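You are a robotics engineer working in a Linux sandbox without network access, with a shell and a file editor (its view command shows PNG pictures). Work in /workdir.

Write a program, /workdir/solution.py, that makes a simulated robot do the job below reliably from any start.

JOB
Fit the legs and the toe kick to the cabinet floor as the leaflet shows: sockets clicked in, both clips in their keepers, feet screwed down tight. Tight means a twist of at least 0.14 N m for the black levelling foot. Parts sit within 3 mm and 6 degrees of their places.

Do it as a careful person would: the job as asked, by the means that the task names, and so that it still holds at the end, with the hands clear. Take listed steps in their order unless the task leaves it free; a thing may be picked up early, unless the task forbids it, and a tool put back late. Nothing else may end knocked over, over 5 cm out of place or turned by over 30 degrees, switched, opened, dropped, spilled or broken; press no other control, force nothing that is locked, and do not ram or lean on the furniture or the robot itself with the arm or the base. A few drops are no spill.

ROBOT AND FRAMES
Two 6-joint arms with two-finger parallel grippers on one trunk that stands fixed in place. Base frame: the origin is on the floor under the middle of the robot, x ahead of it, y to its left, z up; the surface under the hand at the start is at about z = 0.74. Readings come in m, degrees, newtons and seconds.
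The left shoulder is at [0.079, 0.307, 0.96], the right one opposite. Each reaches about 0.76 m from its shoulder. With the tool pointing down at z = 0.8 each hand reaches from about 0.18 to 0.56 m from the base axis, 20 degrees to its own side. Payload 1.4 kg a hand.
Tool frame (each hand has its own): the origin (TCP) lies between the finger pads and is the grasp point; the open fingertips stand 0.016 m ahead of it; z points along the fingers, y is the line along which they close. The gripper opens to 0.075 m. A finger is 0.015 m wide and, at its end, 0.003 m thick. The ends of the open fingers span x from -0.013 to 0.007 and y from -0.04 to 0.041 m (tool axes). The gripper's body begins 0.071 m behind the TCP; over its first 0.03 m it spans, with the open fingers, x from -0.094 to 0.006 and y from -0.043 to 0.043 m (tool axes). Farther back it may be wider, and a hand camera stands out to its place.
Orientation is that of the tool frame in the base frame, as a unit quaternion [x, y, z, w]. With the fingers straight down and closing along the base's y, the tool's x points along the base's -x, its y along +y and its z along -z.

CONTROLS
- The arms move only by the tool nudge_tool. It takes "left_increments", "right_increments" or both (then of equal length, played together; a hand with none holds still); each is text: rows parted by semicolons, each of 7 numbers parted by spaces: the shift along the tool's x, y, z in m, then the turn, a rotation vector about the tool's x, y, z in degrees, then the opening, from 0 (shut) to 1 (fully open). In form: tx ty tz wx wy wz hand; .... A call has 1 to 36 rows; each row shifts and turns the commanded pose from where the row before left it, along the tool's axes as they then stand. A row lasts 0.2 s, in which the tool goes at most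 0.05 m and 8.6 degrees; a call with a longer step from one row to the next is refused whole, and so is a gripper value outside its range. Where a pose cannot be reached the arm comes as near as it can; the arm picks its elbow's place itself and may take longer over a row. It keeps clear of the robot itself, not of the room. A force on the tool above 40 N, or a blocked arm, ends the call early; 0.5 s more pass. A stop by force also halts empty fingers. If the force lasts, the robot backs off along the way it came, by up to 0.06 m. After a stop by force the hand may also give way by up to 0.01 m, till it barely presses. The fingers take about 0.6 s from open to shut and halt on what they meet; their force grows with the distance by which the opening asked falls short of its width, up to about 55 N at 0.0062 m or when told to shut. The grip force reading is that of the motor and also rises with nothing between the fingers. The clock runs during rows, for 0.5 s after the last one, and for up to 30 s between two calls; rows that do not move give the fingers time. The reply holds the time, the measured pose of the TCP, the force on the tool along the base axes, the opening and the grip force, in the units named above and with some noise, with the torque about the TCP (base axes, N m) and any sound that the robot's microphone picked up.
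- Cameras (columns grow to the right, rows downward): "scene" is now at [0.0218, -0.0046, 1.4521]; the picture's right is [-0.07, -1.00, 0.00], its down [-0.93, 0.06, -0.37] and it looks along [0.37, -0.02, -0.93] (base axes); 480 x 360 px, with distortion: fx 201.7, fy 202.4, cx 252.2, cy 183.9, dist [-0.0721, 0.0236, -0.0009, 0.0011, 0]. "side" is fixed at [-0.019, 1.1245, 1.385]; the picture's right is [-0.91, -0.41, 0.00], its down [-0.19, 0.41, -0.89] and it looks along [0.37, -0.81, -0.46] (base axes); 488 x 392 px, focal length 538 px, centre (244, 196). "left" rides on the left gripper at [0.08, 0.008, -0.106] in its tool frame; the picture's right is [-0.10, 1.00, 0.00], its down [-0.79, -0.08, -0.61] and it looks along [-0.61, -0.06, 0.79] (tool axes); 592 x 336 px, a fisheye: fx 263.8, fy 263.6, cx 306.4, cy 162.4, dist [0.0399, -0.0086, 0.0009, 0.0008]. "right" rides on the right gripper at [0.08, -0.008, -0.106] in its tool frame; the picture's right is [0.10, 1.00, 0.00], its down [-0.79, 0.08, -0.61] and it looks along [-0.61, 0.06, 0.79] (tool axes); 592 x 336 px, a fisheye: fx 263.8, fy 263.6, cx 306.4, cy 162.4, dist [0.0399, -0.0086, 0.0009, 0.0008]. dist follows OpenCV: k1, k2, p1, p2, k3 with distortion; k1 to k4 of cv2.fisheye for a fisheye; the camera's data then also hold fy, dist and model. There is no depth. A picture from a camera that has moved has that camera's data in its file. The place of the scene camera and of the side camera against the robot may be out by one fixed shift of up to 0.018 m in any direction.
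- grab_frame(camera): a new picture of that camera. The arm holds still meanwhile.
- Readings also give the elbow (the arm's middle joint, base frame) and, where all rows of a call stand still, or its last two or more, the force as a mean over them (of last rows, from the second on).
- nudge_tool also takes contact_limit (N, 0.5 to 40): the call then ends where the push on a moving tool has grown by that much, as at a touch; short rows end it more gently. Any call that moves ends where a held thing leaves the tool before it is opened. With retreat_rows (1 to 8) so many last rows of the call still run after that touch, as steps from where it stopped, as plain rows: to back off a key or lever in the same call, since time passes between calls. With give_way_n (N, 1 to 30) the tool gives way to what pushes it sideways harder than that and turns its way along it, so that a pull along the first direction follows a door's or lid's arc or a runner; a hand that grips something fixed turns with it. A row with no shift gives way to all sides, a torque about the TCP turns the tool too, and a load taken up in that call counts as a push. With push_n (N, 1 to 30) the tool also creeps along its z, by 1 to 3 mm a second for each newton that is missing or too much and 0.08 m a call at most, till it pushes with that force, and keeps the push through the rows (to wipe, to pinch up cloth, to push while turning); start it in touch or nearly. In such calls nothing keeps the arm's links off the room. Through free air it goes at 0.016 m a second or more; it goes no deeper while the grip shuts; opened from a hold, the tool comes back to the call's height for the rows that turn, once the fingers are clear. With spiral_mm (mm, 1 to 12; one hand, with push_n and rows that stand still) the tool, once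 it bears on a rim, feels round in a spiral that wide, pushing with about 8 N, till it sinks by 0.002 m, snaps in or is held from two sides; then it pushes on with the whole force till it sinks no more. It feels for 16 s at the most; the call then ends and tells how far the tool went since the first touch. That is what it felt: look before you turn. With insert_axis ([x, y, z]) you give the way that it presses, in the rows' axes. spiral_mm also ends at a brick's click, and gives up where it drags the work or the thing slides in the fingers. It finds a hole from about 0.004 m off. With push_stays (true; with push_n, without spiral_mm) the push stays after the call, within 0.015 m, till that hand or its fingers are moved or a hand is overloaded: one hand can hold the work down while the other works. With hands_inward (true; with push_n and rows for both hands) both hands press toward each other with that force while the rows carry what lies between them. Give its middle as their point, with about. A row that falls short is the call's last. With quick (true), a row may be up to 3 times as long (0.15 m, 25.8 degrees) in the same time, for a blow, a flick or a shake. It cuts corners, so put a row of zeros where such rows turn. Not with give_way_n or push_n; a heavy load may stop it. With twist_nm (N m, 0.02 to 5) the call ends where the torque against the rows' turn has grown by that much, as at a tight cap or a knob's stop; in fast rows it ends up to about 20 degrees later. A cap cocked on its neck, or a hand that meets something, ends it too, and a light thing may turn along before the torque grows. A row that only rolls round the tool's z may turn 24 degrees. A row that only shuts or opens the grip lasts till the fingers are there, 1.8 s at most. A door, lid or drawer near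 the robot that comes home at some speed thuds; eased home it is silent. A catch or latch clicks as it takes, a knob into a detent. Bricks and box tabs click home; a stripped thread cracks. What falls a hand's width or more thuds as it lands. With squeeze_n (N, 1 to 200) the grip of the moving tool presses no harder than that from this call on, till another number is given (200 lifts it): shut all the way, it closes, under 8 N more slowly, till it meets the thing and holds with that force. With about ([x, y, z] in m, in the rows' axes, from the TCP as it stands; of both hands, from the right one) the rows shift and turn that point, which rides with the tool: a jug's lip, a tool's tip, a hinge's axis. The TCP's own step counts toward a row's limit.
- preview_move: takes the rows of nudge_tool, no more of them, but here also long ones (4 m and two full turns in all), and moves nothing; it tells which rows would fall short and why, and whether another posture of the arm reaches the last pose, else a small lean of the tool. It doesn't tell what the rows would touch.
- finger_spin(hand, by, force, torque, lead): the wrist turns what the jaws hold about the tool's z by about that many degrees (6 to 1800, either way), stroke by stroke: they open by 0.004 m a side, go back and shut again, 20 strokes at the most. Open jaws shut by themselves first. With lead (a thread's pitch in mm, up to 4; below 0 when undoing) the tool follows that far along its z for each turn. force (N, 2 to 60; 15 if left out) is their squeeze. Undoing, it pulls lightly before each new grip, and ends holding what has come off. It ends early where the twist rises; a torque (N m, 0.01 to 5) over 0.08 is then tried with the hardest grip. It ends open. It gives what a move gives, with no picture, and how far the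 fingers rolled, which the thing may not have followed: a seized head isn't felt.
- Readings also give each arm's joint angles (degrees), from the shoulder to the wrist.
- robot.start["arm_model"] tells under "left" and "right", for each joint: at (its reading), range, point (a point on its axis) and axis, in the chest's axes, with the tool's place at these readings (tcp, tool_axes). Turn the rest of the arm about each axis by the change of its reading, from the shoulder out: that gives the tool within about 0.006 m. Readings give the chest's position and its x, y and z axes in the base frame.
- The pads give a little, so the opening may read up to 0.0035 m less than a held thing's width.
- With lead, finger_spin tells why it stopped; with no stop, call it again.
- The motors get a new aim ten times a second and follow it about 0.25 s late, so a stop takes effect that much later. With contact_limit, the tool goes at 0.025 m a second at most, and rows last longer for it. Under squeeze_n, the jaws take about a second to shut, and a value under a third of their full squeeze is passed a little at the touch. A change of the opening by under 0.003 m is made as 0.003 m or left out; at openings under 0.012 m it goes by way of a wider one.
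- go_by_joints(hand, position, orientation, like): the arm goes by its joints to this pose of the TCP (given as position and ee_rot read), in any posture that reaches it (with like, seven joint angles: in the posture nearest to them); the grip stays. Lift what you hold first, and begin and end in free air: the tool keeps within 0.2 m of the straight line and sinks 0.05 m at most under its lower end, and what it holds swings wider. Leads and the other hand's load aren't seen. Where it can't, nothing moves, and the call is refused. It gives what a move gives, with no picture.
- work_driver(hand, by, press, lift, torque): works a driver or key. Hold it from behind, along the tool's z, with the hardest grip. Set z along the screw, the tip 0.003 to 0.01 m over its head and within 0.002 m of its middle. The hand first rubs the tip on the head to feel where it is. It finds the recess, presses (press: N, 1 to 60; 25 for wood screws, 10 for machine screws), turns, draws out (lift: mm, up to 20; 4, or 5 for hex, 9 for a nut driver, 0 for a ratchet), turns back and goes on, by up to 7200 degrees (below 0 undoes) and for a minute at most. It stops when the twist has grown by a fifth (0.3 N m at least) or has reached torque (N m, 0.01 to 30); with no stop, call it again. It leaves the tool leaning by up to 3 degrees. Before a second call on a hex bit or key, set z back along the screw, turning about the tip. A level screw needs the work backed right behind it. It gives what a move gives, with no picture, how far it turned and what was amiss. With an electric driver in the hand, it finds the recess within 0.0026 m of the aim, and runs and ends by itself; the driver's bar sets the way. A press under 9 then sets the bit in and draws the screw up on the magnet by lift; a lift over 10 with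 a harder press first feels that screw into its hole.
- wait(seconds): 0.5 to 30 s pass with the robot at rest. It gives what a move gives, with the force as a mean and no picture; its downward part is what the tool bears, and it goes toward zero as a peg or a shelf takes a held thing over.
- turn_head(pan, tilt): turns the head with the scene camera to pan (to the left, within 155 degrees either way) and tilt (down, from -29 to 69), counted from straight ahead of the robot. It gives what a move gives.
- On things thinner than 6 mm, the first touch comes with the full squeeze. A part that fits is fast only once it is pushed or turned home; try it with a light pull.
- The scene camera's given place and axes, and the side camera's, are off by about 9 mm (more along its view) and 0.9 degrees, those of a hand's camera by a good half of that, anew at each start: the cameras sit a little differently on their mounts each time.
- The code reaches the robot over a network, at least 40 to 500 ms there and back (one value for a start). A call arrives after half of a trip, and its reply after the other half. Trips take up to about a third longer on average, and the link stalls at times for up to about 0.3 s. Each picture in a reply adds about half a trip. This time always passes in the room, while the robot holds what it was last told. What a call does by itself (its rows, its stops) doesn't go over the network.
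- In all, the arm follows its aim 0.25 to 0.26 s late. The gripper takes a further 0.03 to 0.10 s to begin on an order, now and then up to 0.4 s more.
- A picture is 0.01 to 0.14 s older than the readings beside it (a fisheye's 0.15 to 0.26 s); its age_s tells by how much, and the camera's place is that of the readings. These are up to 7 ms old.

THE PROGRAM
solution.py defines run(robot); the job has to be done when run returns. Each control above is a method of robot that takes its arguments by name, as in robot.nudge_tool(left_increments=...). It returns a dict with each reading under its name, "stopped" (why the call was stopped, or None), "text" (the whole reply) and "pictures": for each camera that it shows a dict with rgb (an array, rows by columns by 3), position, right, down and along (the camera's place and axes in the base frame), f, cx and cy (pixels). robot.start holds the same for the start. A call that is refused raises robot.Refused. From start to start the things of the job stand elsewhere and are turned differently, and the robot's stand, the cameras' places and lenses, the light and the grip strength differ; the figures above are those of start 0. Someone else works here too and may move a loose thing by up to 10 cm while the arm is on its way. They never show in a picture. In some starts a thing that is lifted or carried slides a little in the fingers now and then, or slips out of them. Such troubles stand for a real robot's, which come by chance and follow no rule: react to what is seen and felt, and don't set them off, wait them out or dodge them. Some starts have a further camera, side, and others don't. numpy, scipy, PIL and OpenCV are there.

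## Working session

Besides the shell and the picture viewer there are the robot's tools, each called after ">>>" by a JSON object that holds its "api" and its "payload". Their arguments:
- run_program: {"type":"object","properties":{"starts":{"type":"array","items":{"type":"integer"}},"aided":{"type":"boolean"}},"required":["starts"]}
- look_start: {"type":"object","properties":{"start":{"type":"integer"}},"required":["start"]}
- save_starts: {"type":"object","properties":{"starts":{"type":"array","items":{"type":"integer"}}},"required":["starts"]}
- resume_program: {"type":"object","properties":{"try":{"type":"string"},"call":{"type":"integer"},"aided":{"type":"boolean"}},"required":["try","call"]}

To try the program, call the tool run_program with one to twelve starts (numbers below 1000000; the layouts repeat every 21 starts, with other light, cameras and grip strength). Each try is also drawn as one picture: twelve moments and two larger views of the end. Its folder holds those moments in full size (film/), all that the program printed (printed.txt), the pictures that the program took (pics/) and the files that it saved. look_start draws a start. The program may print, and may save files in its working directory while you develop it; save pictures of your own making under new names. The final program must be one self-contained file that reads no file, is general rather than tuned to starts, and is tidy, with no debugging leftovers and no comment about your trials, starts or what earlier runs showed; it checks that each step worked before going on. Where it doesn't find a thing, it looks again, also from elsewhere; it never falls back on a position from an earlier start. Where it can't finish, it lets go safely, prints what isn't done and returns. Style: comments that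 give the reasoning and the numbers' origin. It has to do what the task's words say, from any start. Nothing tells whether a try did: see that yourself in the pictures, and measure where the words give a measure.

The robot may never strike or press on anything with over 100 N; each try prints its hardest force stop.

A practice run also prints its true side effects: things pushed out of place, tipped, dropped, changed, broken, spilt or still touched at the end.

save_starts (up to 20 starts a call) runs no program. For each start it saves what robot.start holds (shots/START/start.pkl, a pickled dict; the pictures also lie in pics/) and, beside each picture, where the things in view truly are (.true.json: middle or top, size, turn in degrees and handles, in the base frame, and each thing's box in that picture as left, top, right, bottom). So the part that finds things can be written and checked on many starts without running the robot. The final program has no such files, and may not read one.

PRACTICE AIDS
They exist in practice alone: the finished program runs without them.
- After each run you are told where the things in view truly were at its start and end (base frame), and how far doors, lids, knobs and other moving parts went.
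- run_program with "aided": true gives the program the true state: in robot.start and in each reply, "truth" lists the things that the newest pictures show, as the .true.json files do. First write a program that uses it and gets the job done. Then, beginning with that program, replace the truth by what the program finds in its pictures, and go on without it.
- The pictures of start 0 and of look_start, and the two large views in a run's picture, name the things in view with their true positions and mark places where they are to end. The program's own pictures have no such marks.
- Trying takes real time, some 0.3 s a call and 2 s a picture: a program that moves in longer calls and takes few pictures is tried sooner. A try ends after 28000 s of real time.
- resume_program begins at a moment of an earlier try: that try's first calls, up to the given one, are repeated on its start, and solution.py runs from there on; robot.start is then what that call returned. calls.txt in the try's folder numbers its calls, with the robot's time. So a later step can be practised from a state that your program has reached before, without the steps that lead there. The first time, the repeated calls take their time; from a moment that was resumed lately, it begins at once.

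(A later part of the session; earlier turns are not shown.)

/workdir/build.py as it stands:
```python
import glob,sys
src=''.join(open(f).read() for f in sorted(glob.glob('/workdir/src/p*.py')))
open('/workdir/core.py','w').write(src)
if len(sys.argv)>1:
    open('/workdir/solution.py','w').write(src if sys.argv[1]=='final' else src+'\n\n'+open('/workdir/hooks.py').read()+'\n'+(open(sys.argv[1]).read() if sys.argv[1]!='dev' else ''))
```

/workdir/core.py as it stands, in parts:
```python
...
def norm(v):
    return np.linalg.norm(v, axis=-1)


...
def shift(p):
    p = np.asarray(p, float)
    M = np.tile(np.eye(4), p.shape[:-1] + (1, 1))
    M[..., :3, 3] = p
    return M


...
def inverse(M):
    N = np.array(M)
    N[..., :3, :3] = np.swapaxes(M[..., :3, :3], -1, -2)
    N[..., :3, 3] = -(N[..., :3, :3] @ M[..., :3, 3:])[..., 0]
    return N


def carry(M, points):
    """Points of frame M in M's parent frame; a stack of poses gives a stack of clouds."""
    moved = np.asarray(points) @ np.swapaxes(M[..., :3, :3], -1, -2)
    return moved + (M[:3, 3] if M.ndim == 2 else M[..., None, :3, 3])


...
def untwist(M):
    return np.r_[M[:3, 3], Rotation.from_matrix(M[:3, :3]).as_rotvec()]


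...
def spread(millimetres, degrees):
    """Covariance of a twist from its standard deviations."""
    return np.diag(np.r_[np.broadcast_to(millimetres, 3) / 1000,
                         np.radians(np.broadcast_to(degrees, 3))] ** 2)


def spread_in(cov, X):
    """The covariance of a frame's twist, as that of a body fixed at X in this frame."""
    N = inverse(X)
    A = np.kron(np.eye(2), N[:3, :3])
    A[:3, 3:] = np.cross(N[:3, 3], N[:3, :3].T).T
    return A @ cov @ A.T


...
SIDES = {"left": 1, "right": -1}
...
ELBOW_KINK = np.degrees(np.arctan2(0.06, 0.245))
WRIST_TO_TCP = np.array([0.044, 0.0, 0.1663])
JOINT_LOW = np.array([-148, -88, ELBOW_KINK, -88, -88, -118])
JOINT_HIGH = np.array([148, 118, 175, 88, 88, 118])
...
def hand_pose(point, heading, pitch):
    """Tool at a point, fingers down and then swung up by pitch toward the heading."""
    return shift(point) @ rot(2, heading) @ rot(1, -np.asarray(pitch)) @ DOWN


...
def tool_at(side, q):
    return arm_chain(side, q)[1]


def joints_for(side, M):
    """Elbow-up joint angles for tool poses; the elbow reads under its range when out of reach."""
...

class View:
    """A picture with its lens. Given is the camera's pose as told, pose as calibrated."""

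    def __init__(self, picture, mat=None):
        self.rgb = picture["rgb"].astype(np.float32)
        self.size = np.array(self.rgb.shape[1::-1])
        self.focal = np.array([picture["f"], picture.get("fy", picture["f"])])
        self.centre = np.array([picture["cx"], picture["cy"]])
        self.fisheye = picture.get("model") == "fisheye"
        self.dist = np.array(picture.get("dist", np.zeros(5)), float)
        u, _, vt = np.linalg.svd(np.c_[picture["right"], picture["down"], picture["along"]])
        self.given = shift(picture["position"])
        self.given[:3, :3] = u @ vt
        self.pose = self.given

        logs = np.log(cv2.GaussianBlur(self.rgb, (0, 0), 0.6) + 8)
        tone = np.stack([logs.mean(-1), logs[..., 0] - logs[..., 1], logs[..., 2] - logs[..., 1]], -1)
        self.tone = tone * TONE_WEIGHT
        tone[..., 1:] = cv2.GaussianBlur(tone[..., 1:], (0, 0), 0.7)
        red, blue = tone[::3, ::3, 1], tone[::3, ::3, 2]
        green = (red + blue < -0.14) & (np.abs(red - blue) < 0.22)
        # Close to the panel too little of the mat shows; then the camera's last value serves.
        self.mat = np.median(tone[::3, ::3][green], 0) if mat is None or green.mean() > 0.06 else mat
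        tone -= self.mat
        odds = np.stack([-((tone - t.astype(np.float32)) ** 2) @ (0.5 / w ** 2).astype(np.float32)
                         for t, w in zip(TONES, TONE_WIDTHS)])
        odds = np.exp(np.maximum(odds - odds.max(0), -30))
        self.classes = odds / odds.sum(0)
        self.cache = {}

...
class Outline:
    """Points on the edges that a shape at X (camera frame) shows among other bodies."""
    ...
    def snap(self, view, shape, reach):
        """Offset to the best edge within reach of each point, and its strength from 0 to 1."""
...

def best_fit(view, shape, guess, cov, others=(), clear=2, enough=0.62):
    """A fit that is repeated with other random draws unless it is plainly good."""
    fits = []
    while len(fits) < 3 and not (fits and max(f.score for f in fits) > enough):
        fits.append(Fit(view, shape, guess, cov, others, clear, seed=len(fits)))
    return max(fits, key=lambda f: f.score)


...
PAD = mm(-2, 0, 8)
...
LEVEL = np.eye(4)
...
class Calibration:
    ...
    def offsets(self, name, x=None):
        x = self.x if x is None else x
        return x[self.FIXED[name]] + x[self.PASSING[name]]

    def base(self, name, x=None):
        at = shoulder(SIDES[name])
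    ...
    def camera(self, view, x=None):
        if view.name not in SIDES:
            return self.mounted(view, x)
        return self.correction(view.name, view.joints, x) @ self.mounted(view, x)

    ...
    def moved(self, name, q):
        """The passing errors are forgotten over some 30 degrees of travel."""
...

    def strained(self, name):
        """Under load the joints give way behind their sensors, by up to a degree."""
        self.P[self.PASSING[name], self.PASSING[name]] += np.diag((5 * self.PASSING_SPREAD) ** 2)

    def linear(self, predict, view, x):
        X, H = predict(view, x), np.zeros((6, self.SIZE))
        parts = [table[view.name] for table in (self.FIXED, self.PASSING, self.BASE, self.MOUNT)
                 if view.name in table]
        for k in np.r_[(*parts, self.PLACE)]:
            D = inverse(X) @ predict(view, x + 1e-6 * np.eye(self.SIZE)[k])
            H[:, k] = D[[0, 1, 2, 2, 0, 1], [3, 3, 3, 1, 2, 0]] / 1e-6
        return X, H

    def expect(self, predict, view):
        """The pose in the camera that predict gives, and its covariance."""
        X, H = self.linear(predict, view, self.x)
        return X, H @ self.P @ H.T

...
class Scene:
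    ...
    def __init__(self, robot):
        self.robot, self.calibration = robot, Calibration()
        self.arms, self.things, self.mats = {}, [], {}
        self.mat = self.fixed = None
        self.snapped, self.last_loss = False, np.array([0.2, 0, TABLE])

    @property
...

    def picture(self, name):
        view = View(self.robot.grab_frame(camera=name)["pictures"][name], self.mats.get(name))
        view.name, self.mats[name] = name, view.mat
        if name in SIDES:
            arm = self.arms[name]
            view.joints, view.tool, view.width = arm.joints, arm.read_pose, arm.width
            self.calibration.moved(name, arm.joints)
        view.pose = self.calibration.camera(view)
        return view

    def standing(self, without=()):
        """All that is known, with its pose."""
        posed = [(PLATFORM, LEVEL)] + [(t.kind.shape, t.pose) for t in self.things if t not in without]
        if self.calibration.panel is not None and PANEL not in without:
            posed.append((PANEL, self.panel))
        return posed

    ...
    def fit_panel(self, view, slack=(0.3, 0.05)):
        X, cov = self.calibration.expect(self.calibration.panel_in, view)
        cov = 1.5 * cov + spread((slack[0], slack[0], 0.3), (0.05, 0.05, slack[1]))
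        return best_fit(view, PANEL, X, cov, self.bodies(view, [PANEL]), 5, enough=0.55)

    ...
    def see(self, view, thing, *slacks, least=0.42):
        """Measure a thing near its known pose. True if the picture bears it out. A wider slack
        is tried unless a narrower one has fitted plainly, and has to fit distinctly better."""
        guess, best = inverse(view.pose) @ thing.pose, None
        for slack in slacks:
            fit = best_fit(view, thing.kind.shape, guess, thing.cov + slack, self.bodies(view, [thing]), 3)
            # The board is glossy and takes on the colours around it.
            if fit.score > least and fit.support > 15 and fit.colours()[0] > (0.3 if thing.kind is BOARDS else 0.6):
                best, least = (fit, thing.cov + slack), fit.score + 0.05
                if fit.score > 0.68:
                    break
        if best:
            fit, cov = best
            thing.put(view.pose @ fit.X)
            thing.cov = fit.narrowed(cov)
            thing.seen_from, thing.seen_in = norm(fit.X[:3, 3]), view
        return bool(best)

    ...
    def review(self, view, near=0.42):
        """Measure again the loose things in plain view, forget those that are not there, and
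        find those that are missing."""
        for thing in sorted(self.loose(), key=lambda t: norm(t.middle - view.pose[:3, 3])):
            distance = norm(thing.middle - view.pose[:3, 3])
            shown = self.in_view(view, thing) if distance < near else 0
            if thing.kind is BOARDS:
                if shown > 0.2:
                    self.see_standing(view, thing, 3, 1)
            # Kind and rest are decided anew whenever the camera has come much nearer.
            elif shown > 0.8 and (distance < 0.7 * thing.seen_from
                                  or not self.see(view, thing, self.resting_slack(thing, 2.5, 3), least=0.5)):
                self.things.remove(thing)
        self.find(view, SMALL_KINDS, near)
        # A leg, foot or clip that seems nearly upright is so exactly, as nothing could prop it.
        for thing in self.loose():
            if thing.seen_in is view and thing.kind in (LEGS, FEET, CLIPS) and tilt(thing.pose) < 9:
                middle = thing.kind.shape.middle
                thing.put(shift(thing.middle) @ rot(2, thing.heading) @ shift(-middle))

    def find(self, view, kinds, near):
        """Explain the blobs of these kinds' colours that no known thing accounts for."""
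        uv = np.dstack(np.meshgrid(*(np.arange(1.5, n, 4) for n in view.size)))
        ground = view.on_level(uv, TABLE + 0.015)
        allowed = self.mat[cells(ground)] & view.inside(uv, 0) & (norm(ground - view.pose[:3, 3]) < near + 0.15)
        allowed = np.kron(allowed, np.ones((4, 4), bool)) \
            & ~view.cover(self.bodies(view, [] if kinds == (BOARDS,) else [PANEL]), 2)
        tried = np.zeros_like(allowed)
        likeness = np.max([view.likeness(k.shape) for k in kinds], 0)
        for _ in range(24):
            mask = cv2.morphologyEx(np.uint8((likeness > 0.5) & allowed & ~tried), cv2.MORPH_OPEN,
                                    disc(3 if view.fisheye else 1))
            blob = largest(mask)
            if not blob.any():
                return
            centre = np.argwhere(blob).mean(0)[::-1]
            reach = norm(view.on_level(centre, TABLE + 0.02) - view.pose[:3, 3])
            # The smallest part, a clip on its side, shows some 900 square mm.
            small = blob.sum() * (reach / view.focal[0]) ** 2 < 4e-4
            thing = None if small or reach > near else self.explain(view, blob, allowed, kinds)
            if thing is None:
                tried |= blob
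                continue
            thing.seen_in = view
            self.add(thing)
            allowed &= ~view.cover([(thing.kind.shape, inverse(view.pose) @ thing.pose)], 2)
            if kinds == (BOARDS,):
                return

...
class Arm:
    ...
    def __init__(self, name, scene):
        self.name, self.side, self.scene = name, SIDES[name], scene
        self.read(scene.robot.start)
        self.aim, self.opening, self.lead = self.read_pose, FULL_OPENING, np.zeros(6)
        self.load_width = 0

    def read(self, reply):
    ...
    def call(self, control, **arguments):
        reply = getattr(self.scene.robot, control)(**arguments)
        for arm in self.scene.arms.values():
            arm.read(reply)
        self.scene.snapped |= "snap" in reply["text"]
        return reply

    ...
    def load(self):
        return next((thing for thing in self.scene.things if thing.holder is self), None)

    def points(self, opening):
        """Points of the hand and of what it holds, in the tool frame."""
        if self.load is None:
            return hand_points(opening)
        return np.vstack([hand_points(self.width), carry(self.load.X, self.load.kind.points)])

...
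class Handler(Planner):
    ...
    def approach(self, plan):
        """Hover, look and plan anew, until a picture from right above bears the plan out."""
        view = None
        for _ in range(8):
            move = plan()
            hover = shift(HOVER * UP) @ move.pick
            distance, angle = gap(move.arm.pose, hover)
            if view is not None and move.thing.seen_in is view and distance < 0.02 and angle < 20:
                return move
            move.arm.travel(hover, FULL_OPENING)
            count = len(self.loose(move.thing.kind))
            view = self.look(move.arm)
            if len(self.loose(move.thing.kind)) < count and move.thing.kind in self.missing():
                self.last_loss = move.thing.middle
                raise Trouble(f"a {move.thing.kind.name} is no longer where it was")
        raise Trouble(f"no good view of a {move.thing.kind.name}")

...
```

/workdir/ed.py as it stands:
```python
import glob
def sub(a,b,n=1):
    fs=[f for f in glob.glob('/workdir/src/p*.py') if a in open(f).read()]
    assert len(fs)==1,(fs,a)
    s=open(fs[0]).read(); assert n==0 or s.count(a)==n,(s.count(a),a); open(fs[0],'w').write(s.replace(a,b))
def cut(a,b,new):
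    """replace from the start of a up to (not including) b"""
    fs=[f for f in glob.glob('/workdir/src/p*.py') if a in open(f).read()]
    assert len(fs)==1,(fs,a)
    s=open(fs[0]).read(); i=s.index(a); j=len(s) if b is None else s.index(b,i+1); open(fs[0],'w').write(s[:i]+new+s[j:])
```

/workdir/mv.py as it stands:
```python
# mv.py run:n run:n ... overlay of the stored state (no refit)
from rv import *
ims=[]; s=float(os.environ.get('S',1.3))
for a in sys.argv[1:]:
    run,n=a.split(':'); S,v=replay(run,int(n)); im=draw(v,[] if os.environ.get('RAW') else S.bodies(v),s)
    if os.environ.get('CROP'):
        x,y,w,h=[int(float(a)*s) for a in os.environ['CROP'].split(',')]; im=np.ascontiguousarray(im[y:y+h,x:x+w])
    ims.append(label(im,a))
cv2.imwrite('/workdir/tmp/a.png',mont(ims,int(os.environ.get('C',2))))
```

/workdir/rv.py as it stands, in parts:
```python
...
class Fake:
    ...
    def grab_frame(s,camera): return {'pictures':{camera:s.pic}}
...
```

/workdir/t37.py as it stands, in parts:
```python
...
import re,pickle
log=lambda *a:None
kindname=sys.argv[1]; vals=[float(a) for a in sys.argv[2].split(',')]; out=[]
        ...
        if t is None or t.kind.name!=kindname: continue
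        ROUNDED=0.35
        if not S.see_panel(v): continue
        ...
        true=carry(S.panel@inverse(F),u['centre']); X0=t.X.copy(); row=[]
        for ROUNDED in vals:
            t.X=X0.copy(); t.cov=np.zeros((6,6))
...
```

```bash
cd /workdir; sed -i 's/^log=lambda \*a:None/import rv; rv.log=lambda *a:None/; s/        ROUNDED=0.35/        rv.ROUNDED=0.35/; s/for ROUNDED in vals/for rv.ROUNDED in vals/' t37.py; (python3 t37.py socket 0.35,0.7,1.0 > tmp/s.txt 2>&1 &  (python3 t37.py leg 0.35,0.7; python3 t37.py clip 0.35,0.7;python3 t37.py foot 0.35,0.7 ) > tmp/leg.txt 2>&1; wait); tail -20 tmp/s.txt; tail -50 tmp/leg.txt | cut -c1-120
```

```text
031_start1 4 depth [ 1.   0.6 -0.2] sd [0.7 1.  0.9] side -0.6 up 0.9 q [64. 64. 55.]
031_start10 7 depth [ 0.8  0.1 -0.9] sd [0.9 1.  0.9] side 0.2 up 0.3 q [68. 65. 54.]
031_start11 4 depth [ 1.8  0.7 -0.4] sd [1.6 1.7 1.8] side 0.6 up 0.1 q [70. 68. 56.]
031_start2 4 depth [ 1.3  0.3 -0.7] sd [0.8 0.7 0.7] side -0.1 up 0.9 q [68. 65. 56.]
031_start3 7 depth [ 0.2 -0.5 -1.1] sd [0.6 0.6 0.7] side 0.1 up 0.6 q [70. 68. 59.]
031_start4 8 depth [ 1.7  0.5 -0.5] sd [0.7 0.7 0.7] side 0.3 up 0.0 q [66. 63. 51.]
031_start5 3 depth [ 1.3  0.7 -0.1] sd [0.2 0.3 0.4] side -0.3 up 0.5 q [69. 66. 51.]
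031_start6 8 depth [ 1.  0. -1.] sd [1.4 1.4 1.3] side 0.1 up -0.0 q [68. 65. 54.]
031_start7 10 depth [2.4 1.3 0.2] sd [0.6 0.7 0.7] side -0.2 up 0.6 q [64. 62. 51.]
031_start9 8 depth [ 1.1  0.3 -0.8] sd [0.3 0.5 0.5] side -0.1 up 0.3 q [69. 67. 54.]
[[ 1.31  0.03  0.39  0.68  1.01  0.89]
 [ 0.39  0.02  0.39  0.65  0.86  0.89]
 [-0.56  0.04  0.39  0.54  0.84  0.89]]
[[1.06 0.55 0.59 0.05 0.8  0.67]
 [1.05 0.55 0.58 0.05 0.67 0.67]
 [1.01 0.57 0.56 0.06 0.59 0.67]]
031_start10 8 depth [0.9 0. ] sd [0.3 0.5] side 0.1 up 0.0 q [66. 63.]
031_start3 6 depth [1.2 0.4] sd [1.3 1.3] side 0.1 up -0.1 q [71. 68.]
031_start4 6 depth [2.4 1.3] sd [0.9 1. ] side -0.6 up -0.8 q [68. 66.]
031_start6 8 depth [ 0.3 -0.6] sd [0.7 0.7] side 0.5 up 0.2 q [68. 65.]
031_start7 8 depth [1.9 0.8] sd [1.1 1.2] side -0.3 up 0.4 q [64. 61.]
031_start9 8 depth [1.7 0.6] sd [0.7 0.7] side 0.1 up -0.2 q [69. 65.]
[[ 1.36  0.01 -0.06  0.67  0.71  0.82]
 [ 0.38  0.02 -0.13  0.64  0.73  0.82]]
[[1.1  0.67 0.62 0.06 0.63 0.57]
 [1.11 0.68 0.62 0.06 0.66 0.57]]
027_start8 6 depth [ 0.6 -0.3] sd [0.7 1. ] side 0.1 up 1.1 q [69. 67.]
028_start8 6 depth [ 1.4 -0.3] sd [1.  1.8] side -1.2 up 0.9 q [66. 62.]
031_start10 10 depth [ 0.9 -0.8] sd [0.5 0.8] side -0.2 up 0.6 q [72. 68.]
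031_start6 5 depth [2.7 1.5] sd [1.4 1.4] side 0.1 up -0.1 q [75. 70.]
[[ 1.26 -0.29  0.64  0.71  1.2   0.85]
 [-0.14 -0.26  0.63  0.67  1.44  0.85]]
[[1.17 0.69 0.65 0.08 0.87 0.36]
 [1.48 0.65 0.68 0.08 0.94 0.36]]
028_start8 3 depth [ 1.2 -0.8] sd [0.3 0.8] side -1.0 up -0.5 q [74. 60.]
029_start8 3 depth [ 0.6 -0.5] sd [0.4 0.4] side -0.6 up -0.0 q [74. 73.]
030_start8 8 depth [-0.4 -1.5] sd [2.1 1.9] side -0.8 up -1.8 q [67. 64.]
031_start10 8 depth [-3.2 -4.4] sd [1.2 1.4] side 0.2 up -1.2 q [71. 69.]
[[-1.1  -0.41 -1.15  0.7   1.8   1.59]
 [-2.32 -0.41 -1.15  0.66  1.75  1.59]]
[[2.27 0.73 1.11 0.09 1.53 1.5 ]
 [2.15 0.72 1.09 0.1  1.47 1.5 ]]
```

```bash
cd /workdir; awk '/== STEP leg/{n++} n==2' runs/031_start4/log.txt | grep -E "plan|watch|grasped|add|picture|see" | sed 's/  */ /g; s/\[ /[/g; s/ \]/]/g' | cut -c1-150 | head -24; grep -B12 "not in the fingers" runs/031_start4/log.txt | sed 's/  */ /g; s/\[ /[/g; s/ \]/]/g' | cut -c1-170
```

```text
1155 plan leg [412 425 779] left c4.0 g219 w0.0 lean22 room23 roll-27 -> lean22 room14 roll-4 [549 49 764] final 0.1s
1158 picture 48 left call 222
1158 see True q0.66 s0.66 n73 c0.88 [0.6 0.2 -0.3] [-0.2 -0.2 0.5] leg [-2 0 0] y1 t0/0 d0.23
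1159 see True q0.73 s0.73 n81 c0.85 [0.2 -0.1 -0.3] [-0.8 -1. -0.] foot [-5 1 3] y0 t1/0 d0.22
1159 see True q0.65 s0.62 n58 c0.81 [-0.3 5.5 -1.8] [-2.2 -1.1 0.] foot [-5 6 3] y0 t2/0 d0.30
1159 see True q0.64 s0.64 n47 c0.69 [-2.1 0.4 1.3] [-0.5 -0.8 -0.] foot [-13 -1 5] y0 t1/0 d0.33
1159 see True q0.64 s0.62 n47 c0.76 [-0.5 3.3 -1.3] [-2.1 -1.3 0.] foot [-7 3 2] y0 t2/0 d0.35
1160 plan leg [413 426 779] left c3.1 g219 w0.0 lean22 room23 roll-26 -> lean22 room14 roll-4 [549 49 764] final 0.1s
1165 >> grasped leg w30.8 call 228
1171 picture 49 left call 230
1171 see True q0.64 s0.64 n74 c0.84 [-0.6 0.3 1.4] [-0.3 -0.3 -1.1] leg [-3 0 -1] y-1 t1/1 d0.18
1171 >> watch 49 q0.64 [2.1 0.2 45.2] [1. -0.8 -1.8] TRUE [1.2 -1.4 46.] y-1 t1
1176 picture 50 left call 234
1176 see True q0.64 s0.64 n75 c0.84 [0.5 0.4 0.2] [0.2 -0.2 0.3] leg [-4 0 -1] y-1 t0/1 d0.18
1176 >> watch 50 q0.64 [-0.3 0.2 23.1] [0.3 0.3 0.3] TRUE [-0.8 -0.5 24.] y1 t1
1190 picture 51 left call 243
1190 see True q0.79 s0.79 n77 c0.85 [-0.3 0.3 0.6] [-0.3 -0.3 -0.1] leg [-4 0 -1] y-0 t1/0 d0.22
1059 settle False 1 [-1.6 1.5 -4.8] [0. 0.2 0.4]
1062 settle False 4 [0.3 -1.6 -2.2] [-0.8 0.2 -0.2]
1064 >> grasped socket w41.6 call 170
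1069 picture 37 right call 172
1069 learn panel_in q0.87 s0.85 n324 [-1. -2.7 -0.4] [-0.5 0.2 0.2] off [-0.2 0.8 0.2 -0.5 0.9 -0.5] panel err [-4. 0.1 -0.1] 0.0
1070 see True q0.57 s0.57 n131 c0.73 [0.3 0.3 -0.2] [0.1 3.1 0.8] socket [-3 2 0] y-2 t3/2 d0.16
1070 >> watch 37 q0.57 [-1. -0.1 39.5] [-0.1 -2.7 0.4] TRUE [0.7 -0.5 39.5] y2 t2
1074 settle True 2 [-1.1 0.1 0.4] [-0. 0.2 -0.1]
1075 picture 38 right call 175
1075 learn panel_in q0.85 s0.82 n377 [1.7 0.6 0.2] [-0.2 0.1 -0.2] off [-0.1 0.8 0.3 -0.6 0.8 -0.4] panel err [-4. 0.1 -0.1] 0.0
1077 see False q0.57 s0.57 n128 c0.57 [0. 0. 0.] [0. 0. 0.] socket [-4 1 0] y-2 t0/1 d0.16
1077 >> watch 38 q0.57 [-1.1 0.7 17.8] [0.3 0.1 0.3] TRUE [-0.4 0.5 17.5] y2 t1
1077 !! TROUBLE the socket is not in the fingers as it should be call 175 pic 38 work step fit_socket enter line_up watch
```

```bash
cd /workdir; grep -B75 "leg does not find" runs/031_start4/log.txt | grep -E "plan|watch|grasped|add|picture|STEP|see.*leg" | sed 's/  */ /g; s/\[ /[/g; s/ \]/]/g' | cut -c1-150 | head -16; S=2 CROP=150,20,290,200 python3 mv.py 031_start4:38 031_start4:52 031_start4:53 031_start4:54 >/dev/null
```

```text
1171 see True q0.64 s0.64 n74 c0.84 [-0.6 0.3 1.4] [-0.3 -0.3 -1.1] leg [-3 0 -1] y-1 t1/1 d0.18
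1171 >> watch 49 q0.64 [2.1 0.2 45.2] [1. -0.8 -1.8] TRUE [1.2 -1.4 46.] y-1 t1
1176 picture 50 left call 234
1176 see True q0.64 s0.64 n75 c0.84 [0.5 0.4 0.2] [0.2 -0.2 0.3] leg [-4 0 -1] y-1 t0/1 d0.18
1176 >> watch 50 q0.64 [-0.3 0.2 23.1] [0.3 0.3 0.3] TRUE [-0.8 -0.5 24.] y1 t1
1190 picture 51 left call 243
1190 see True q0.79 s0.79 n77 c0.85 [-0.3 0.3 0.6] [-0.3 -0.3 -0.1] leg [-4 0 -1] y-0 t1/0 d0.22
1190 == STEP leg [540. -210.] call 243 t659 cpu106
1190 plan leg [284 -371 783] right c2.7 g23 w0.0 lean8 room21 roll8 -> lean7 room19 roll-94 [540 -210 764] final 0.0s
1195 picture 52 right call 246
1196 add leg [-3 1 0] y-17 t1/0 d0.25
1197 plan leg [282 -369 779] right c2.0 g119 w0.0 lean8 room21 roll17 -> lean7 room17 roll101 [540 -210 764] final 0.1s
1203 >> grasped leg w30.4 call 253
1209 picture 53 right call 255
1210 see True q0.68 s0.67 n71 c0.78 [1.1 2.8 -0.4] [0.8 -0.6 0.5] leg [-4 0 -3] y-17 t1/1 d0.20
1210 >> watch 53 q0.68 [-0.5 -3.5 39.2] [-0.9 -0.4 0.3] TRUE [-0.6 -2.5 42.] y17 t1
```

View /workdir/tmp/a.png

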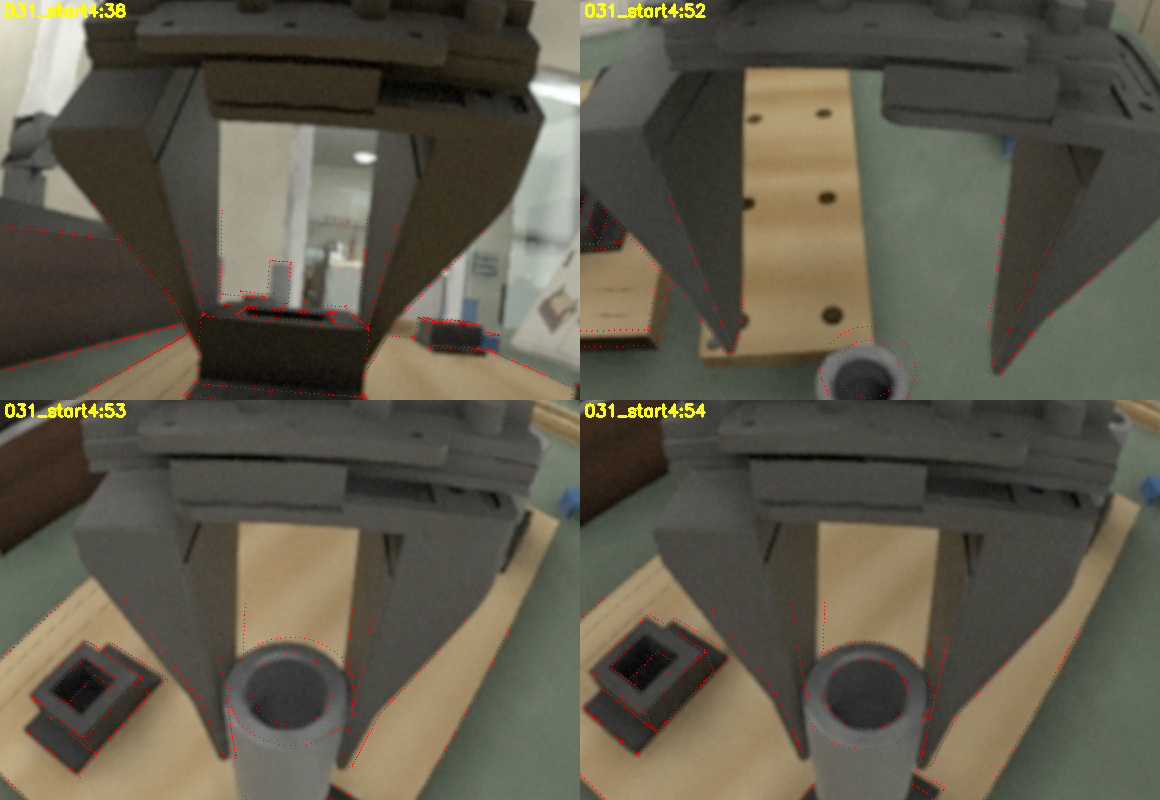

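```bash
cd /workdir; S=3.5 CROP=235,180,110,130 C=3 python3 mv.py 031_start4:52 031_start4:53 031_start4:54 031_start4:49 031_start4:50 031_start4:48 >/dev/null
```

```text
(no output)
```

View /workdir/tmp/a.png

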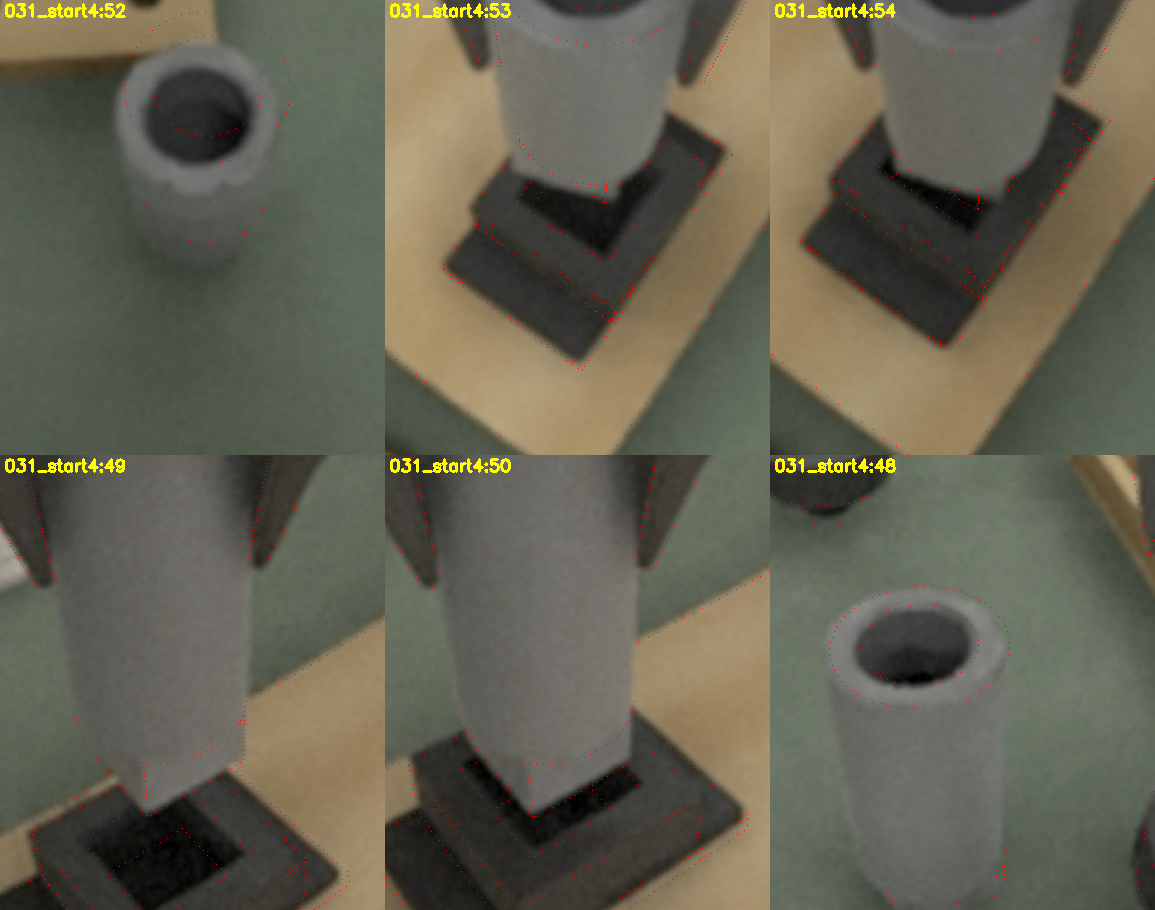

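```bash
cd /workdir; f(){ sed 's/  */ /g; s/\[ /[/g; s/ \]/]/g' | cut -c1-${1:-150}; }; for s in 7 9 6 10; do echo "=== $s"; awk '/== STEP toe/{n++} /== STEP clip/{exit} n>=1' runs/031_start$s/log.txt | grep -E "watch|>> lower|check_b|TROU|plan" | sed 's/>> lower.*:[-0-9.]* /lower /' | f 130 | awk '/plan/{p=$0;next} /watch/{w=$0;next} /lower/{print p; print w} {print}' | head -20; done
```

```text
=== 7
1369 plan toe kick [284 111 783] right c1.2 g185 w0.0 lean7 room20 roll26 -> lean8 room31 roll55 [363 -81 758] final 0.0s
1382 >> watch 66 q0.88 [-0.6 -1.6 7.8] [-0.2 0.3 0.2] TRUE [40. -0.6 9.5] y-1 t0
1399 lower [1.3 0.2 -2.4] [0.4 -0.2 0.1]
1408 >> check_board False [4. 0.5 0.5] [-0.2 -0. -0.1] TRUE [41.1 1.4 -0.5] y-1 t0
1412 plan toe kick [370 -84 800] right c4.1 g184 w0.0 lean0 room31 roll53 -> lean0 room31 roll53 [363 -81 758] final 0.0s
1424 >> watch 71 q0.85 [-0.8 -0.6 6.7] [-0.4 0.1 0.5] TRUE [34.1 1.5 7.5] y0 t1
1437 lower [2.3 -0.3 -2.3] [0.1 -0.5 0.3]
1445 >> check_board False [6.1 -0.6 0.6] [-0.2 -0.1 0.3] TRUE [38.1 1.4 -0.5] y0 t0
1450 plan toe kick [370 -84 799] right c4.1 g184 w0.0 lean0 room32 roll54 -> lean0 room31 roll53 [363 -81 758] final 0.0s
1462 >> watch 76 q0.87 [-2. -0.6 6.6] [-0.2 0.3 -0.2] TRUE [32.1 1.5 7.5] y-1 t1
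1475 lower [0.7 -0.4 -1.4] [0.1 -0.2 0.1]
1483 >> check_board False [3.4 -0.9 0.9] [-0.5 -0.1 0.] TRUE [35.1 1.4 -0.5] y0 t0
1487 plan toe kick [370 -86 800] right c4.1 g184 w0.0 lean0 room32 roll54 -> lean0 room31 roll53 [363 -81 758] final 0.0s
1500 >> watch 81 q0.85 [-0. 0.1 5.] [-0.3 0.1 -0.3] TRUE [29.1 1.5 5.5] y-1 t0
1511 lower [-0.3 1.7 -1.6] [0.7 0.1 0.]
1520 >> check_board False [1.5 1.7 0.4] [0. -0.1 0.1] TRUE [29.1 2.5 -0.5] y0 t0
1530 plan toe kick [371 -80 800] right c5.0 g66 w0.8 lean0 room28 roll51 -> lean0 room28 roll51 [363 -81 758] final 0.0s
1542 >> watch 88 q0.87 [-2.1 0. 5.8] [-0.3 0.4 0.4] TRUE [25.1 2.5 5.5] y0 t1
1556 lower [0.6 1. -2.2] [0.5 -0.3 0.]
1562 >> check_board False [3.6 1.7 0.3] [0. -0. 0.] TRUE [27.1 2.5 -0.5] y-1 t0
=== 9
1211 plan toe kick [287 -11 783] right c0.9 g184 w0.0 lean0 room32 roll31 -> lean0 room27 roll49 [388 -58 758] final 0.0s
1227 >> watch 63 q0.88 [-0.6 0.5 7.1] [0. 0. 0.] TRUE [-0.3 3.7 6.5] y-0 t1
1242 lower [1.1 1.3 -0.3] [0.2 -0.1 0.]
1251 >> check_board False [-0.9 2.1 1.1] [-0.1 -0.1 -0.] TRUE [-0.3 3.7 -0.5] y-0 t0
1254 plan toe kick [396 -59 801] right c10.9 g184 w0.0 lean0 room27 roll49 -> lean0 room27 roll49 [388 -58 758] final 0.0s
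1265 >> watch 68 q0.91 [-0.1 0.5 4.8] [-0.7 0.2 0.] TRUE [-0.3 3.7 3.5] y-0 t0
1277 lower [0.6 0.2 0.5] [-0.1 -0.1 -0.5]
1285 >> check_board False [-1.8 1.2 0.9] [0. -0.1 0.] TRUE [-1.2 2.6 -0.5] y-0 t0
1299 plan toe kick [394 -58 800] left c4.8 g165 w0.0 lean7 room17 roll-44 -> lean8 room17 roll-44 [388 -58 758] final 0.0s
1310 >> watch 75 q0.83 [-1.1 -1.9 3.3] [-0.2 0.3 -0.4] TRUE [-4.1 0.5 2.5] y-0 t1
1323 lower [-0.9 -0.8 -1.9] [-0.1 0.2 0.1]
1335 >> check_board False [-2.7 -1. 1.1] [-0.4 -0.1 -0.1] TRUE [-2.2 1.6 -0.5] y-0 t0
1339 plan toe kick [394 -55 800] right c4.1 g184 w0.0 lean0 room27 roll48 -> lean0 room27 roll49 [388 -58 758] final 0.0s
1352 >> watch 80 q0.87 [-1.2 -2.2 5.3] [-0.2 0.3 -0.] TRUE [-0.1 0.7 4.5] y-0 t0
1365 lower [1. 0.8 -0.8] [0. -0.2 -0.]
1374 >> check_board False [-0.4 2.1 0.9] [-0.1 -0.1 -0.] TRUE [0.7 3.7 -0.5] y-0 t0
1377 plan toe kick [396 -58 801] right c11.0 g184 w0.0 lean0 room27 roll49 -> lean0 room27 roll49 [388 -58 758] final 0.0s
1387 >> watch 85 q0.87 [1.4 -0. 3.6] [-0.7 0. -0.] TRUE [0.7 3.7 3.5] y-0 t0
1399 lower [1.1 1.7 -1.5] [0.6 -0.2 -0.2]
1406 >> check_board False [-1.2 2.4 1.] [-0.2 -0.2 0.1] TRUE [-0.3 4.7 -0.5] y-0 t0
=== 6
1241 plan toe kick [253 51 783] left c0.8 g164 w0.0 lean0 room26 roll-32 -> lean0 room30 roll-43 [350 55 758] final 0.0s
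1253 >> watch 57 q0.76 [-0.1 -1.3 7.7] [-0.3 -0.1 0.2] TRUE [3.6 -0. 8.5] y0 t0
1267 lower [0.4 0.6 -1.] [0.2 -0. -0.]
1277 >> check_board False [2.8 1.4 0.3] [-0.4 -0.1 -0.2] TRUE [2.8 2.1 -0.5] y0 t0
1281 plan toe kick [357 54 800] left c10.9 g164 w0.0 lean0 room29 roll-43 -> lean0 room30 roll-43 [350 55 758] final 0.0s
1295 >> watch 62 q0.66 [1. -0.1 8.1] [-0.2 0.2 0.] TRUE [1.8 2.2 7.5] y0 t1
1309 lower [0. -0. -0.5] [-0. 0.1 -0.]
1319 >> check_board True [1. 0.4 0.5] [-0.5 -0.1 -0.1] TRUE [1.8 2.2 -0.5] y0 t0
=== 10
1342 plan toe kick [334 147 784] left c1.0 g164 w0.0 lean0 room23 roll-55 -> lean0 room24 roll-53 [407 45 758] final 0.0s
1355 >> watch 67 q0.81 [0.2 -1.4 6.2] [-0.4 -0.3 0.2] TRUE [2.7 -0.2 5.5] y-0 t0
1365 lower [0.1 -0. -0.5] [0. 0.2 -0.1]
1374 >> check_board False [1.7 1.4 -0.1] [0. -0. 0.1] TRUE [1.5 2.7 -0.5] y-0 t0
1377 plan toe kick [415 44 802] left c11.1 g164 w0.0 lean0 room24 roll-53 -> lean0 room24 roll-53 [407 45 758] final 0.0s
1394 >> watch 72 q0.63 [-0.6 -1.2 4.] [-0.5 -0.4 0.1] TRUE [1.6 0.7 1.5] y-0 t0
1408 lower [-2.8 -2.4 0.4] [-0.1 0.5 -0.]
1418 >> check_board True [-0.3 -0.5 0.2] [-0.3 0. 0.1] TRUE [-0.5 1.5 -0.5] y-0 t0
```

```bash
cd /workdir; f(){ sed 's/  */ /g; s/\[ /[/g; s/ \]/]/g' | cut -c1-${1:-150}; }; grep -E "toe kick \[|picture" runs/031_start7/log.txt | grep -B1 "toe kick" | grep -v "^--" | grep -v plan | f 120 | awk '/picture/{p=$3;next}{print p": "$0}' | head -22; S=1 python3 mv.py 031_start7:64 031_start7:65 031_start7:67 031_start7:68 >/dev/null
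```

```text
35: 1079 add toe kick [1 41 3] y-1 t3/0 d0.74
63: 1361 == STEP toe kick [363. -81.] call 336 t813 cpu115
64: 1368 see True q0.79 s0.78 n479 c0.88 [-0. -0.1 0.1] [-0. -0.1 1.1] toe kick [1 40 1] y0 t0/0 d0.24
65: 1379 see True q0.88 s0.88 n213 c0.94 [0. 0.2 0.] [-0.1 -0. 0.6] toe kick [-2 42 -1] y1 t0/0 d0.20
66: 1382 see True q0.88 s0.88 n215 c0.95 [0. -0.1 0.2] [-0. -0. 0.1] toe kick [-2 42 -1] y1 t0/0 d0.20
67: 1405 see True q0.52 s0.52 n202 c0.54 [-0.1 -0.6 0.4] [-0. 0.1 0.1] toe kick [-2 38 1] y1 t0/0 d0.28
68: 1408 see True q0.61 s0.60 n478 c0.80 [-0.1 -0.2 0.6] [-0.2 -0. -0.2] toe kick [-2 38 1] y0 t0/0 d0.34
68: 1408 == STEP toe kick [363. -81.] call 370 t880 cpu118
69: 1411 see True q0.82 s0.81 n491 c0.83 [-0.3 0.4 -0.7] [-0. -0. -0.1] toe kick [-2 39 0] y0 t0/0 d0.25
70: 1420 see True q0.86 s0.86 n231 c0.95 [0. 0.2 -0.4] [-0. -0. 0.3] toe kick [-3 37 -1] y1 t0/1 d0.20
71: 1424 see True q0.85 s0.84 n236 c0.96 [0.2 0. 0.4] [-0.2 -0.2 0.1] toe kick [-3 36 -1] y0 t0/1 d0.20
72: 1442 see True q0.61 s0.61 n227 c0.60 [0.1 -0.4 0.3] [-0. 0.1 0.2] toe kick [-3 33 1] y0 t0/0 d0.28
73: 1445 see True q0.63 s0.62 n507 c0.81 [0.1 -0.4 0.6] [-0.3 -0.1 -0.1] toe kick [-3 33 1] y-0 t0/0 d0.33
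73: 1445 == STEP toe kick [363. -81.] call 400 t931 cpu121
74: 1448 see True q0.79 s0.76 n471 c0.86 [-2.9 0.9 -1.4] [-0. 0. -0.] toe kick [-2 36 -1] y-0 t0/0 d0.25
75: 1458 see True q0.84 s0.83 n227 c0.95 [0.1 0. 0.5] [-0.3 -0.1 0.4] toe kick [-3 33 0] y0 t1/0 d0.20
76: 1462 see True q0.87 s0.86 n236 c0.95 [0.1 -0.3 0.3] [-0. -0.1 -0.] toe kick [-3 35 -1] y0 t0/1 d0.20
77: 1480 see True q0.59 s0.58 n224 c0.58 [-0.1 -0.4 0.5] [-0.2 0.1 0.3] toe kick [-3 33 1] y-0 t0/0 d0.28
78: 1483 see True q0.67 s0.61 n536 c0.82 [0.3 -0.5 1.] [-0.6 -0.1 -0.2] toe kick [-3 33 2] y-0 t1/0 d0.33
78: 1483 == STEP toe kick [363. -81.] call 428 t979 cpu123
79: 1486 see True q0.80 s0.80 n463 c0.84 [1.5 1.1 -0.4] [-0. -0. 0.1] toe kick [-2 31 0] y-0 t0/0 d0.25
80: 1495 see True q0.89 s0.89 n243 c0.94 [-0.1 -0.1 -0.1] [0. 0.1 0.3] toe kick [-2 30 0] y-0 t1/1 d0.20
```

View /workdir/tmp/a.png

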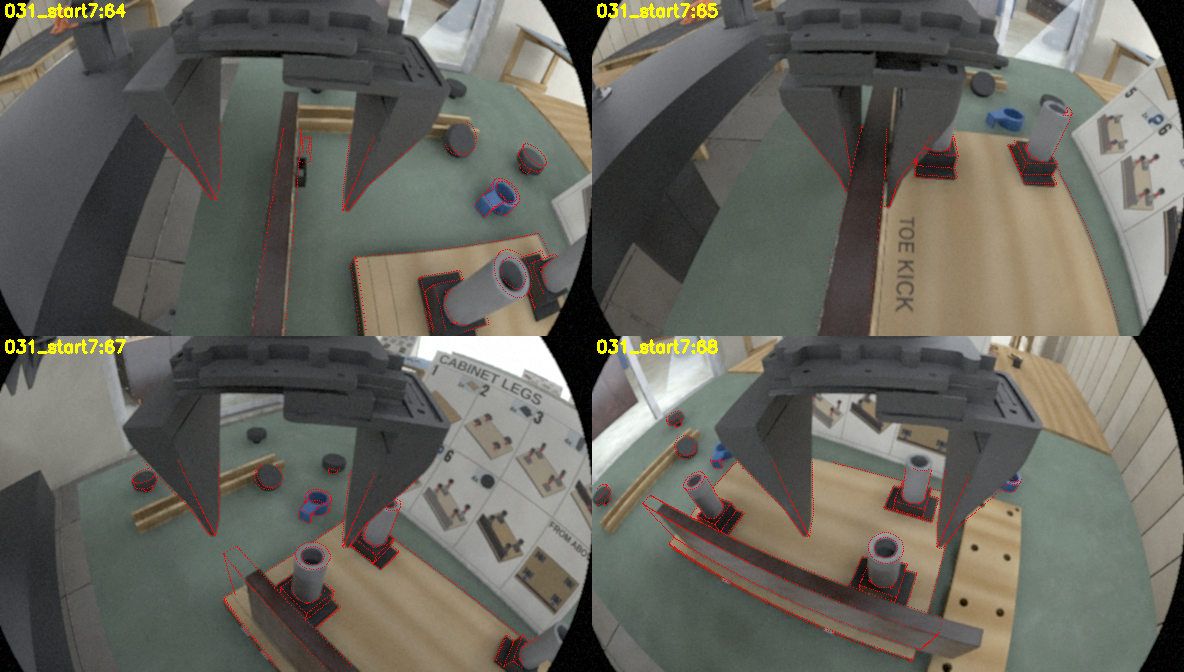

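```bash
cd /workdir; cp -r src src_031; cat > ed1.py <<'E'
from ed import *
# --- elbow
sub('''JOINT_LOW = np.array([-148, -88, ELBOW_KINK, -88, -88, -118])''','''# The elbow keeps 10 degrees from straight, where the arm's readings are not to be trusted.
JOINT_LOW = np.array([-148, -88, ELBOW_KINK + 10, -88, -88, -118])''')
# --- camera pose from the readings
sub('''class View:
    """A picture with its lens.''','''def camera_pose(picture):
    u, _, vt = np.linalg.svd(np.c_[picture["right"], picture["down"], picture["along"]])
    pose = shift(picture["position"])
    pose[:3, :3] = u @ vt
    return pose


class View:
    """A picture with its lens.''')
cut('''        u, _, vt = np.linalg.svd(np.c_[picture["right"], picture["down"], picture["along"]])
        self.given''','''
        logs = ''','''        self.pose = self.given = camera_pose(picture)
''')
cut('''    def picture(self, name):''','''    def standing(''','''    def picture(self, name):
        arm = self.arms.get(name)
        if arm:
            # A picture is up to 0.26 s old, and a stretched arm is slow to come to rest.
            arm.call("wait", seconds=0.5 if arm.joints[2] > 45 else 2)
        view = View(self.robot.grab_frame(camera=name)["pictures"][name], self.mats.get(name))
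        view.name, view.number, self.mats[name] = name, next(self.numbers), view.mat
        if arm:
            view.joints, view.tool, view.width = arm.joints, arm.read_pose, arm.width
            view.given = arm.read_pose @ arm.mount
            self.calibration.moved(name, arm.joints)
        view.pose = self.calibration.camera(view)
        return view

''')
sub('''        self.mat = self.fixed = None
''','''        self.mat = self.fixed = None
        self.numbers = itertools.count()
''')
sub('''        self.load_width = 0
''','''        self.mount = inverse(self.read_pose) @ camera_pose(scene.robot.start["pictures"][name])
        self.load_width, self.mishaps = 0, []
''')
sub('''thing.seen_from, thing.seen_in = norm(fit.X[:3, 3]), view''','''thing.seen_from, thing.seen_in = norm(fit.X[:3, 3]), view.number''')
sub('''if thing.seen_in is view and thing.kind in''','''if thing.seen_in == view.number and thing.kind in''')
sub('''thing.seen_in = view
''','''thing.seen_in = view.number
''')
sub('''move.thing.seen_in is view and''','''move.thing.seen_in == view.number and''')
# --- calibration
cut('''    def strained(self, name):''','''    def linear(''','')
sub('''        x = self.x
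        for _ in range(3):
            X, H = self.linear(predict, view, x)
''','''        X, cov = self.expect(predict, view)
        miss = untwist(inverse(X) @ fit.X)
        if view.name in SIDES and miss @ np.linalg.solve(cov + noise, miss) > 20:
            # A surprise: under load or at full stretch the joints give way by up to a degree.
            part = self.PASSING[view.name]
            self.P[part, part] += np.diag((5 * self.PASSING_SPREAD) ** 2)
        x = self.x
        for _ in range(3):
            X, H = self.linear(predict, view, x)
''')
sub('''        cov = 1.5 * cov + spread((slack[0], slack[0], 0.3), (0.05, 0.05, slack[1]))
''','''        cov = 1.5 * cov + spread((slack[0], slack[0], 0.3), (0.05, 0.05, slack[1])) + spread_in(spread(2, 0.3), X)
''')
# --- scan
sub('''def best_fit(view''','''def scanned(view, shape, X, others, changes):
    """The best of some changes to a pose that too little of the outline tells apart for a fit
    to find them. A change has to gain some edge points."""
    def gain(change):
        outline = Outline(view, shape, X @ change, others, 3)
        if len(outline.uv) < 10:
            return -np.inf
        offset, strength = outline.snap(view, shape, 1.75)
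        return outline.weight @ (strength * np.exp(-0.5 * (offset / 0.8) ** 2) - 0.4)

    best = max(changes, key=gain)
    return X @ best if gain(best) > gain(LEVEL) + GAIN else X


GAIN = 2


def best_fit(view''')
E
python3 ed1.py; python3 build.py; python3 - <<'E'
import sys; sys.path.insert(0,'/workdir')
exec(open('/workdir/core.py').read())
np.set_printoptions(precision=1,suppress=True)
for M in [hand_pose((0.5,-0.3,0.8),0,15),hand_pose((0.36,-0.2,0.8),60,0),hand_pose((0.57,-0.15,0.8),20,30),hand_pose((0.3,-0.3,0.8),-90,10),hand_pose((0.7,-0.3,0.8),0,45)]:
    q=joints_for(-1,M); N=tool_at(-1,q+[0.5,0,0,0,-1.4,1.5]); print((carry(N,PAD)-carry(M,PAD))*1000,np.degrees(untwist(N@inverse(M))[3:]))
import pickle
d=pickle.load(open('/workdir/shots/5/start.pkl','rb')); print(d['pictures'].keys())
E
cat mv.py
```

```text
[ 0.  -1.5  0.1] [-1.7  0.   1.6]
[ 1.8 -1.8  0.7] [-1.3 -0.5  2. ]
[ 0.3 -0.6  0. ] [-1.9 -0.6  1.1]
[-1.3 -2.3 -0.2] [-1.4  0.4  2. ]
[-0.   0.3  0.1] [-2.1  0.   0.6]
dict_keys(['scene', 'right', 'left', 'side'])
# mv.py run:n run:n ... overlay of the stored state (no refit)
from rv import *
ims=[]; s=float(os.environ.get('S',1.3))
for a in sys.argv[1:]:
    run,n=a.split(':'); S,v=replay(run,int(n)); im=draw(v,[] if os.environ.get('RAW') else S.bodies(v),s)
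    if os.environ.get('CROP'):
        x,y,w,h=[int(float(a)*s) for a in os.environ['CROP'].split(',')]; im=np.ascontiguousarray(im[y:y+h,x:x+w])
    ims.append(label(im,a))
cv2.imwrite('/workdir/tmp/a.png',mont(ims,int(os.environ.get('C',2))))
```

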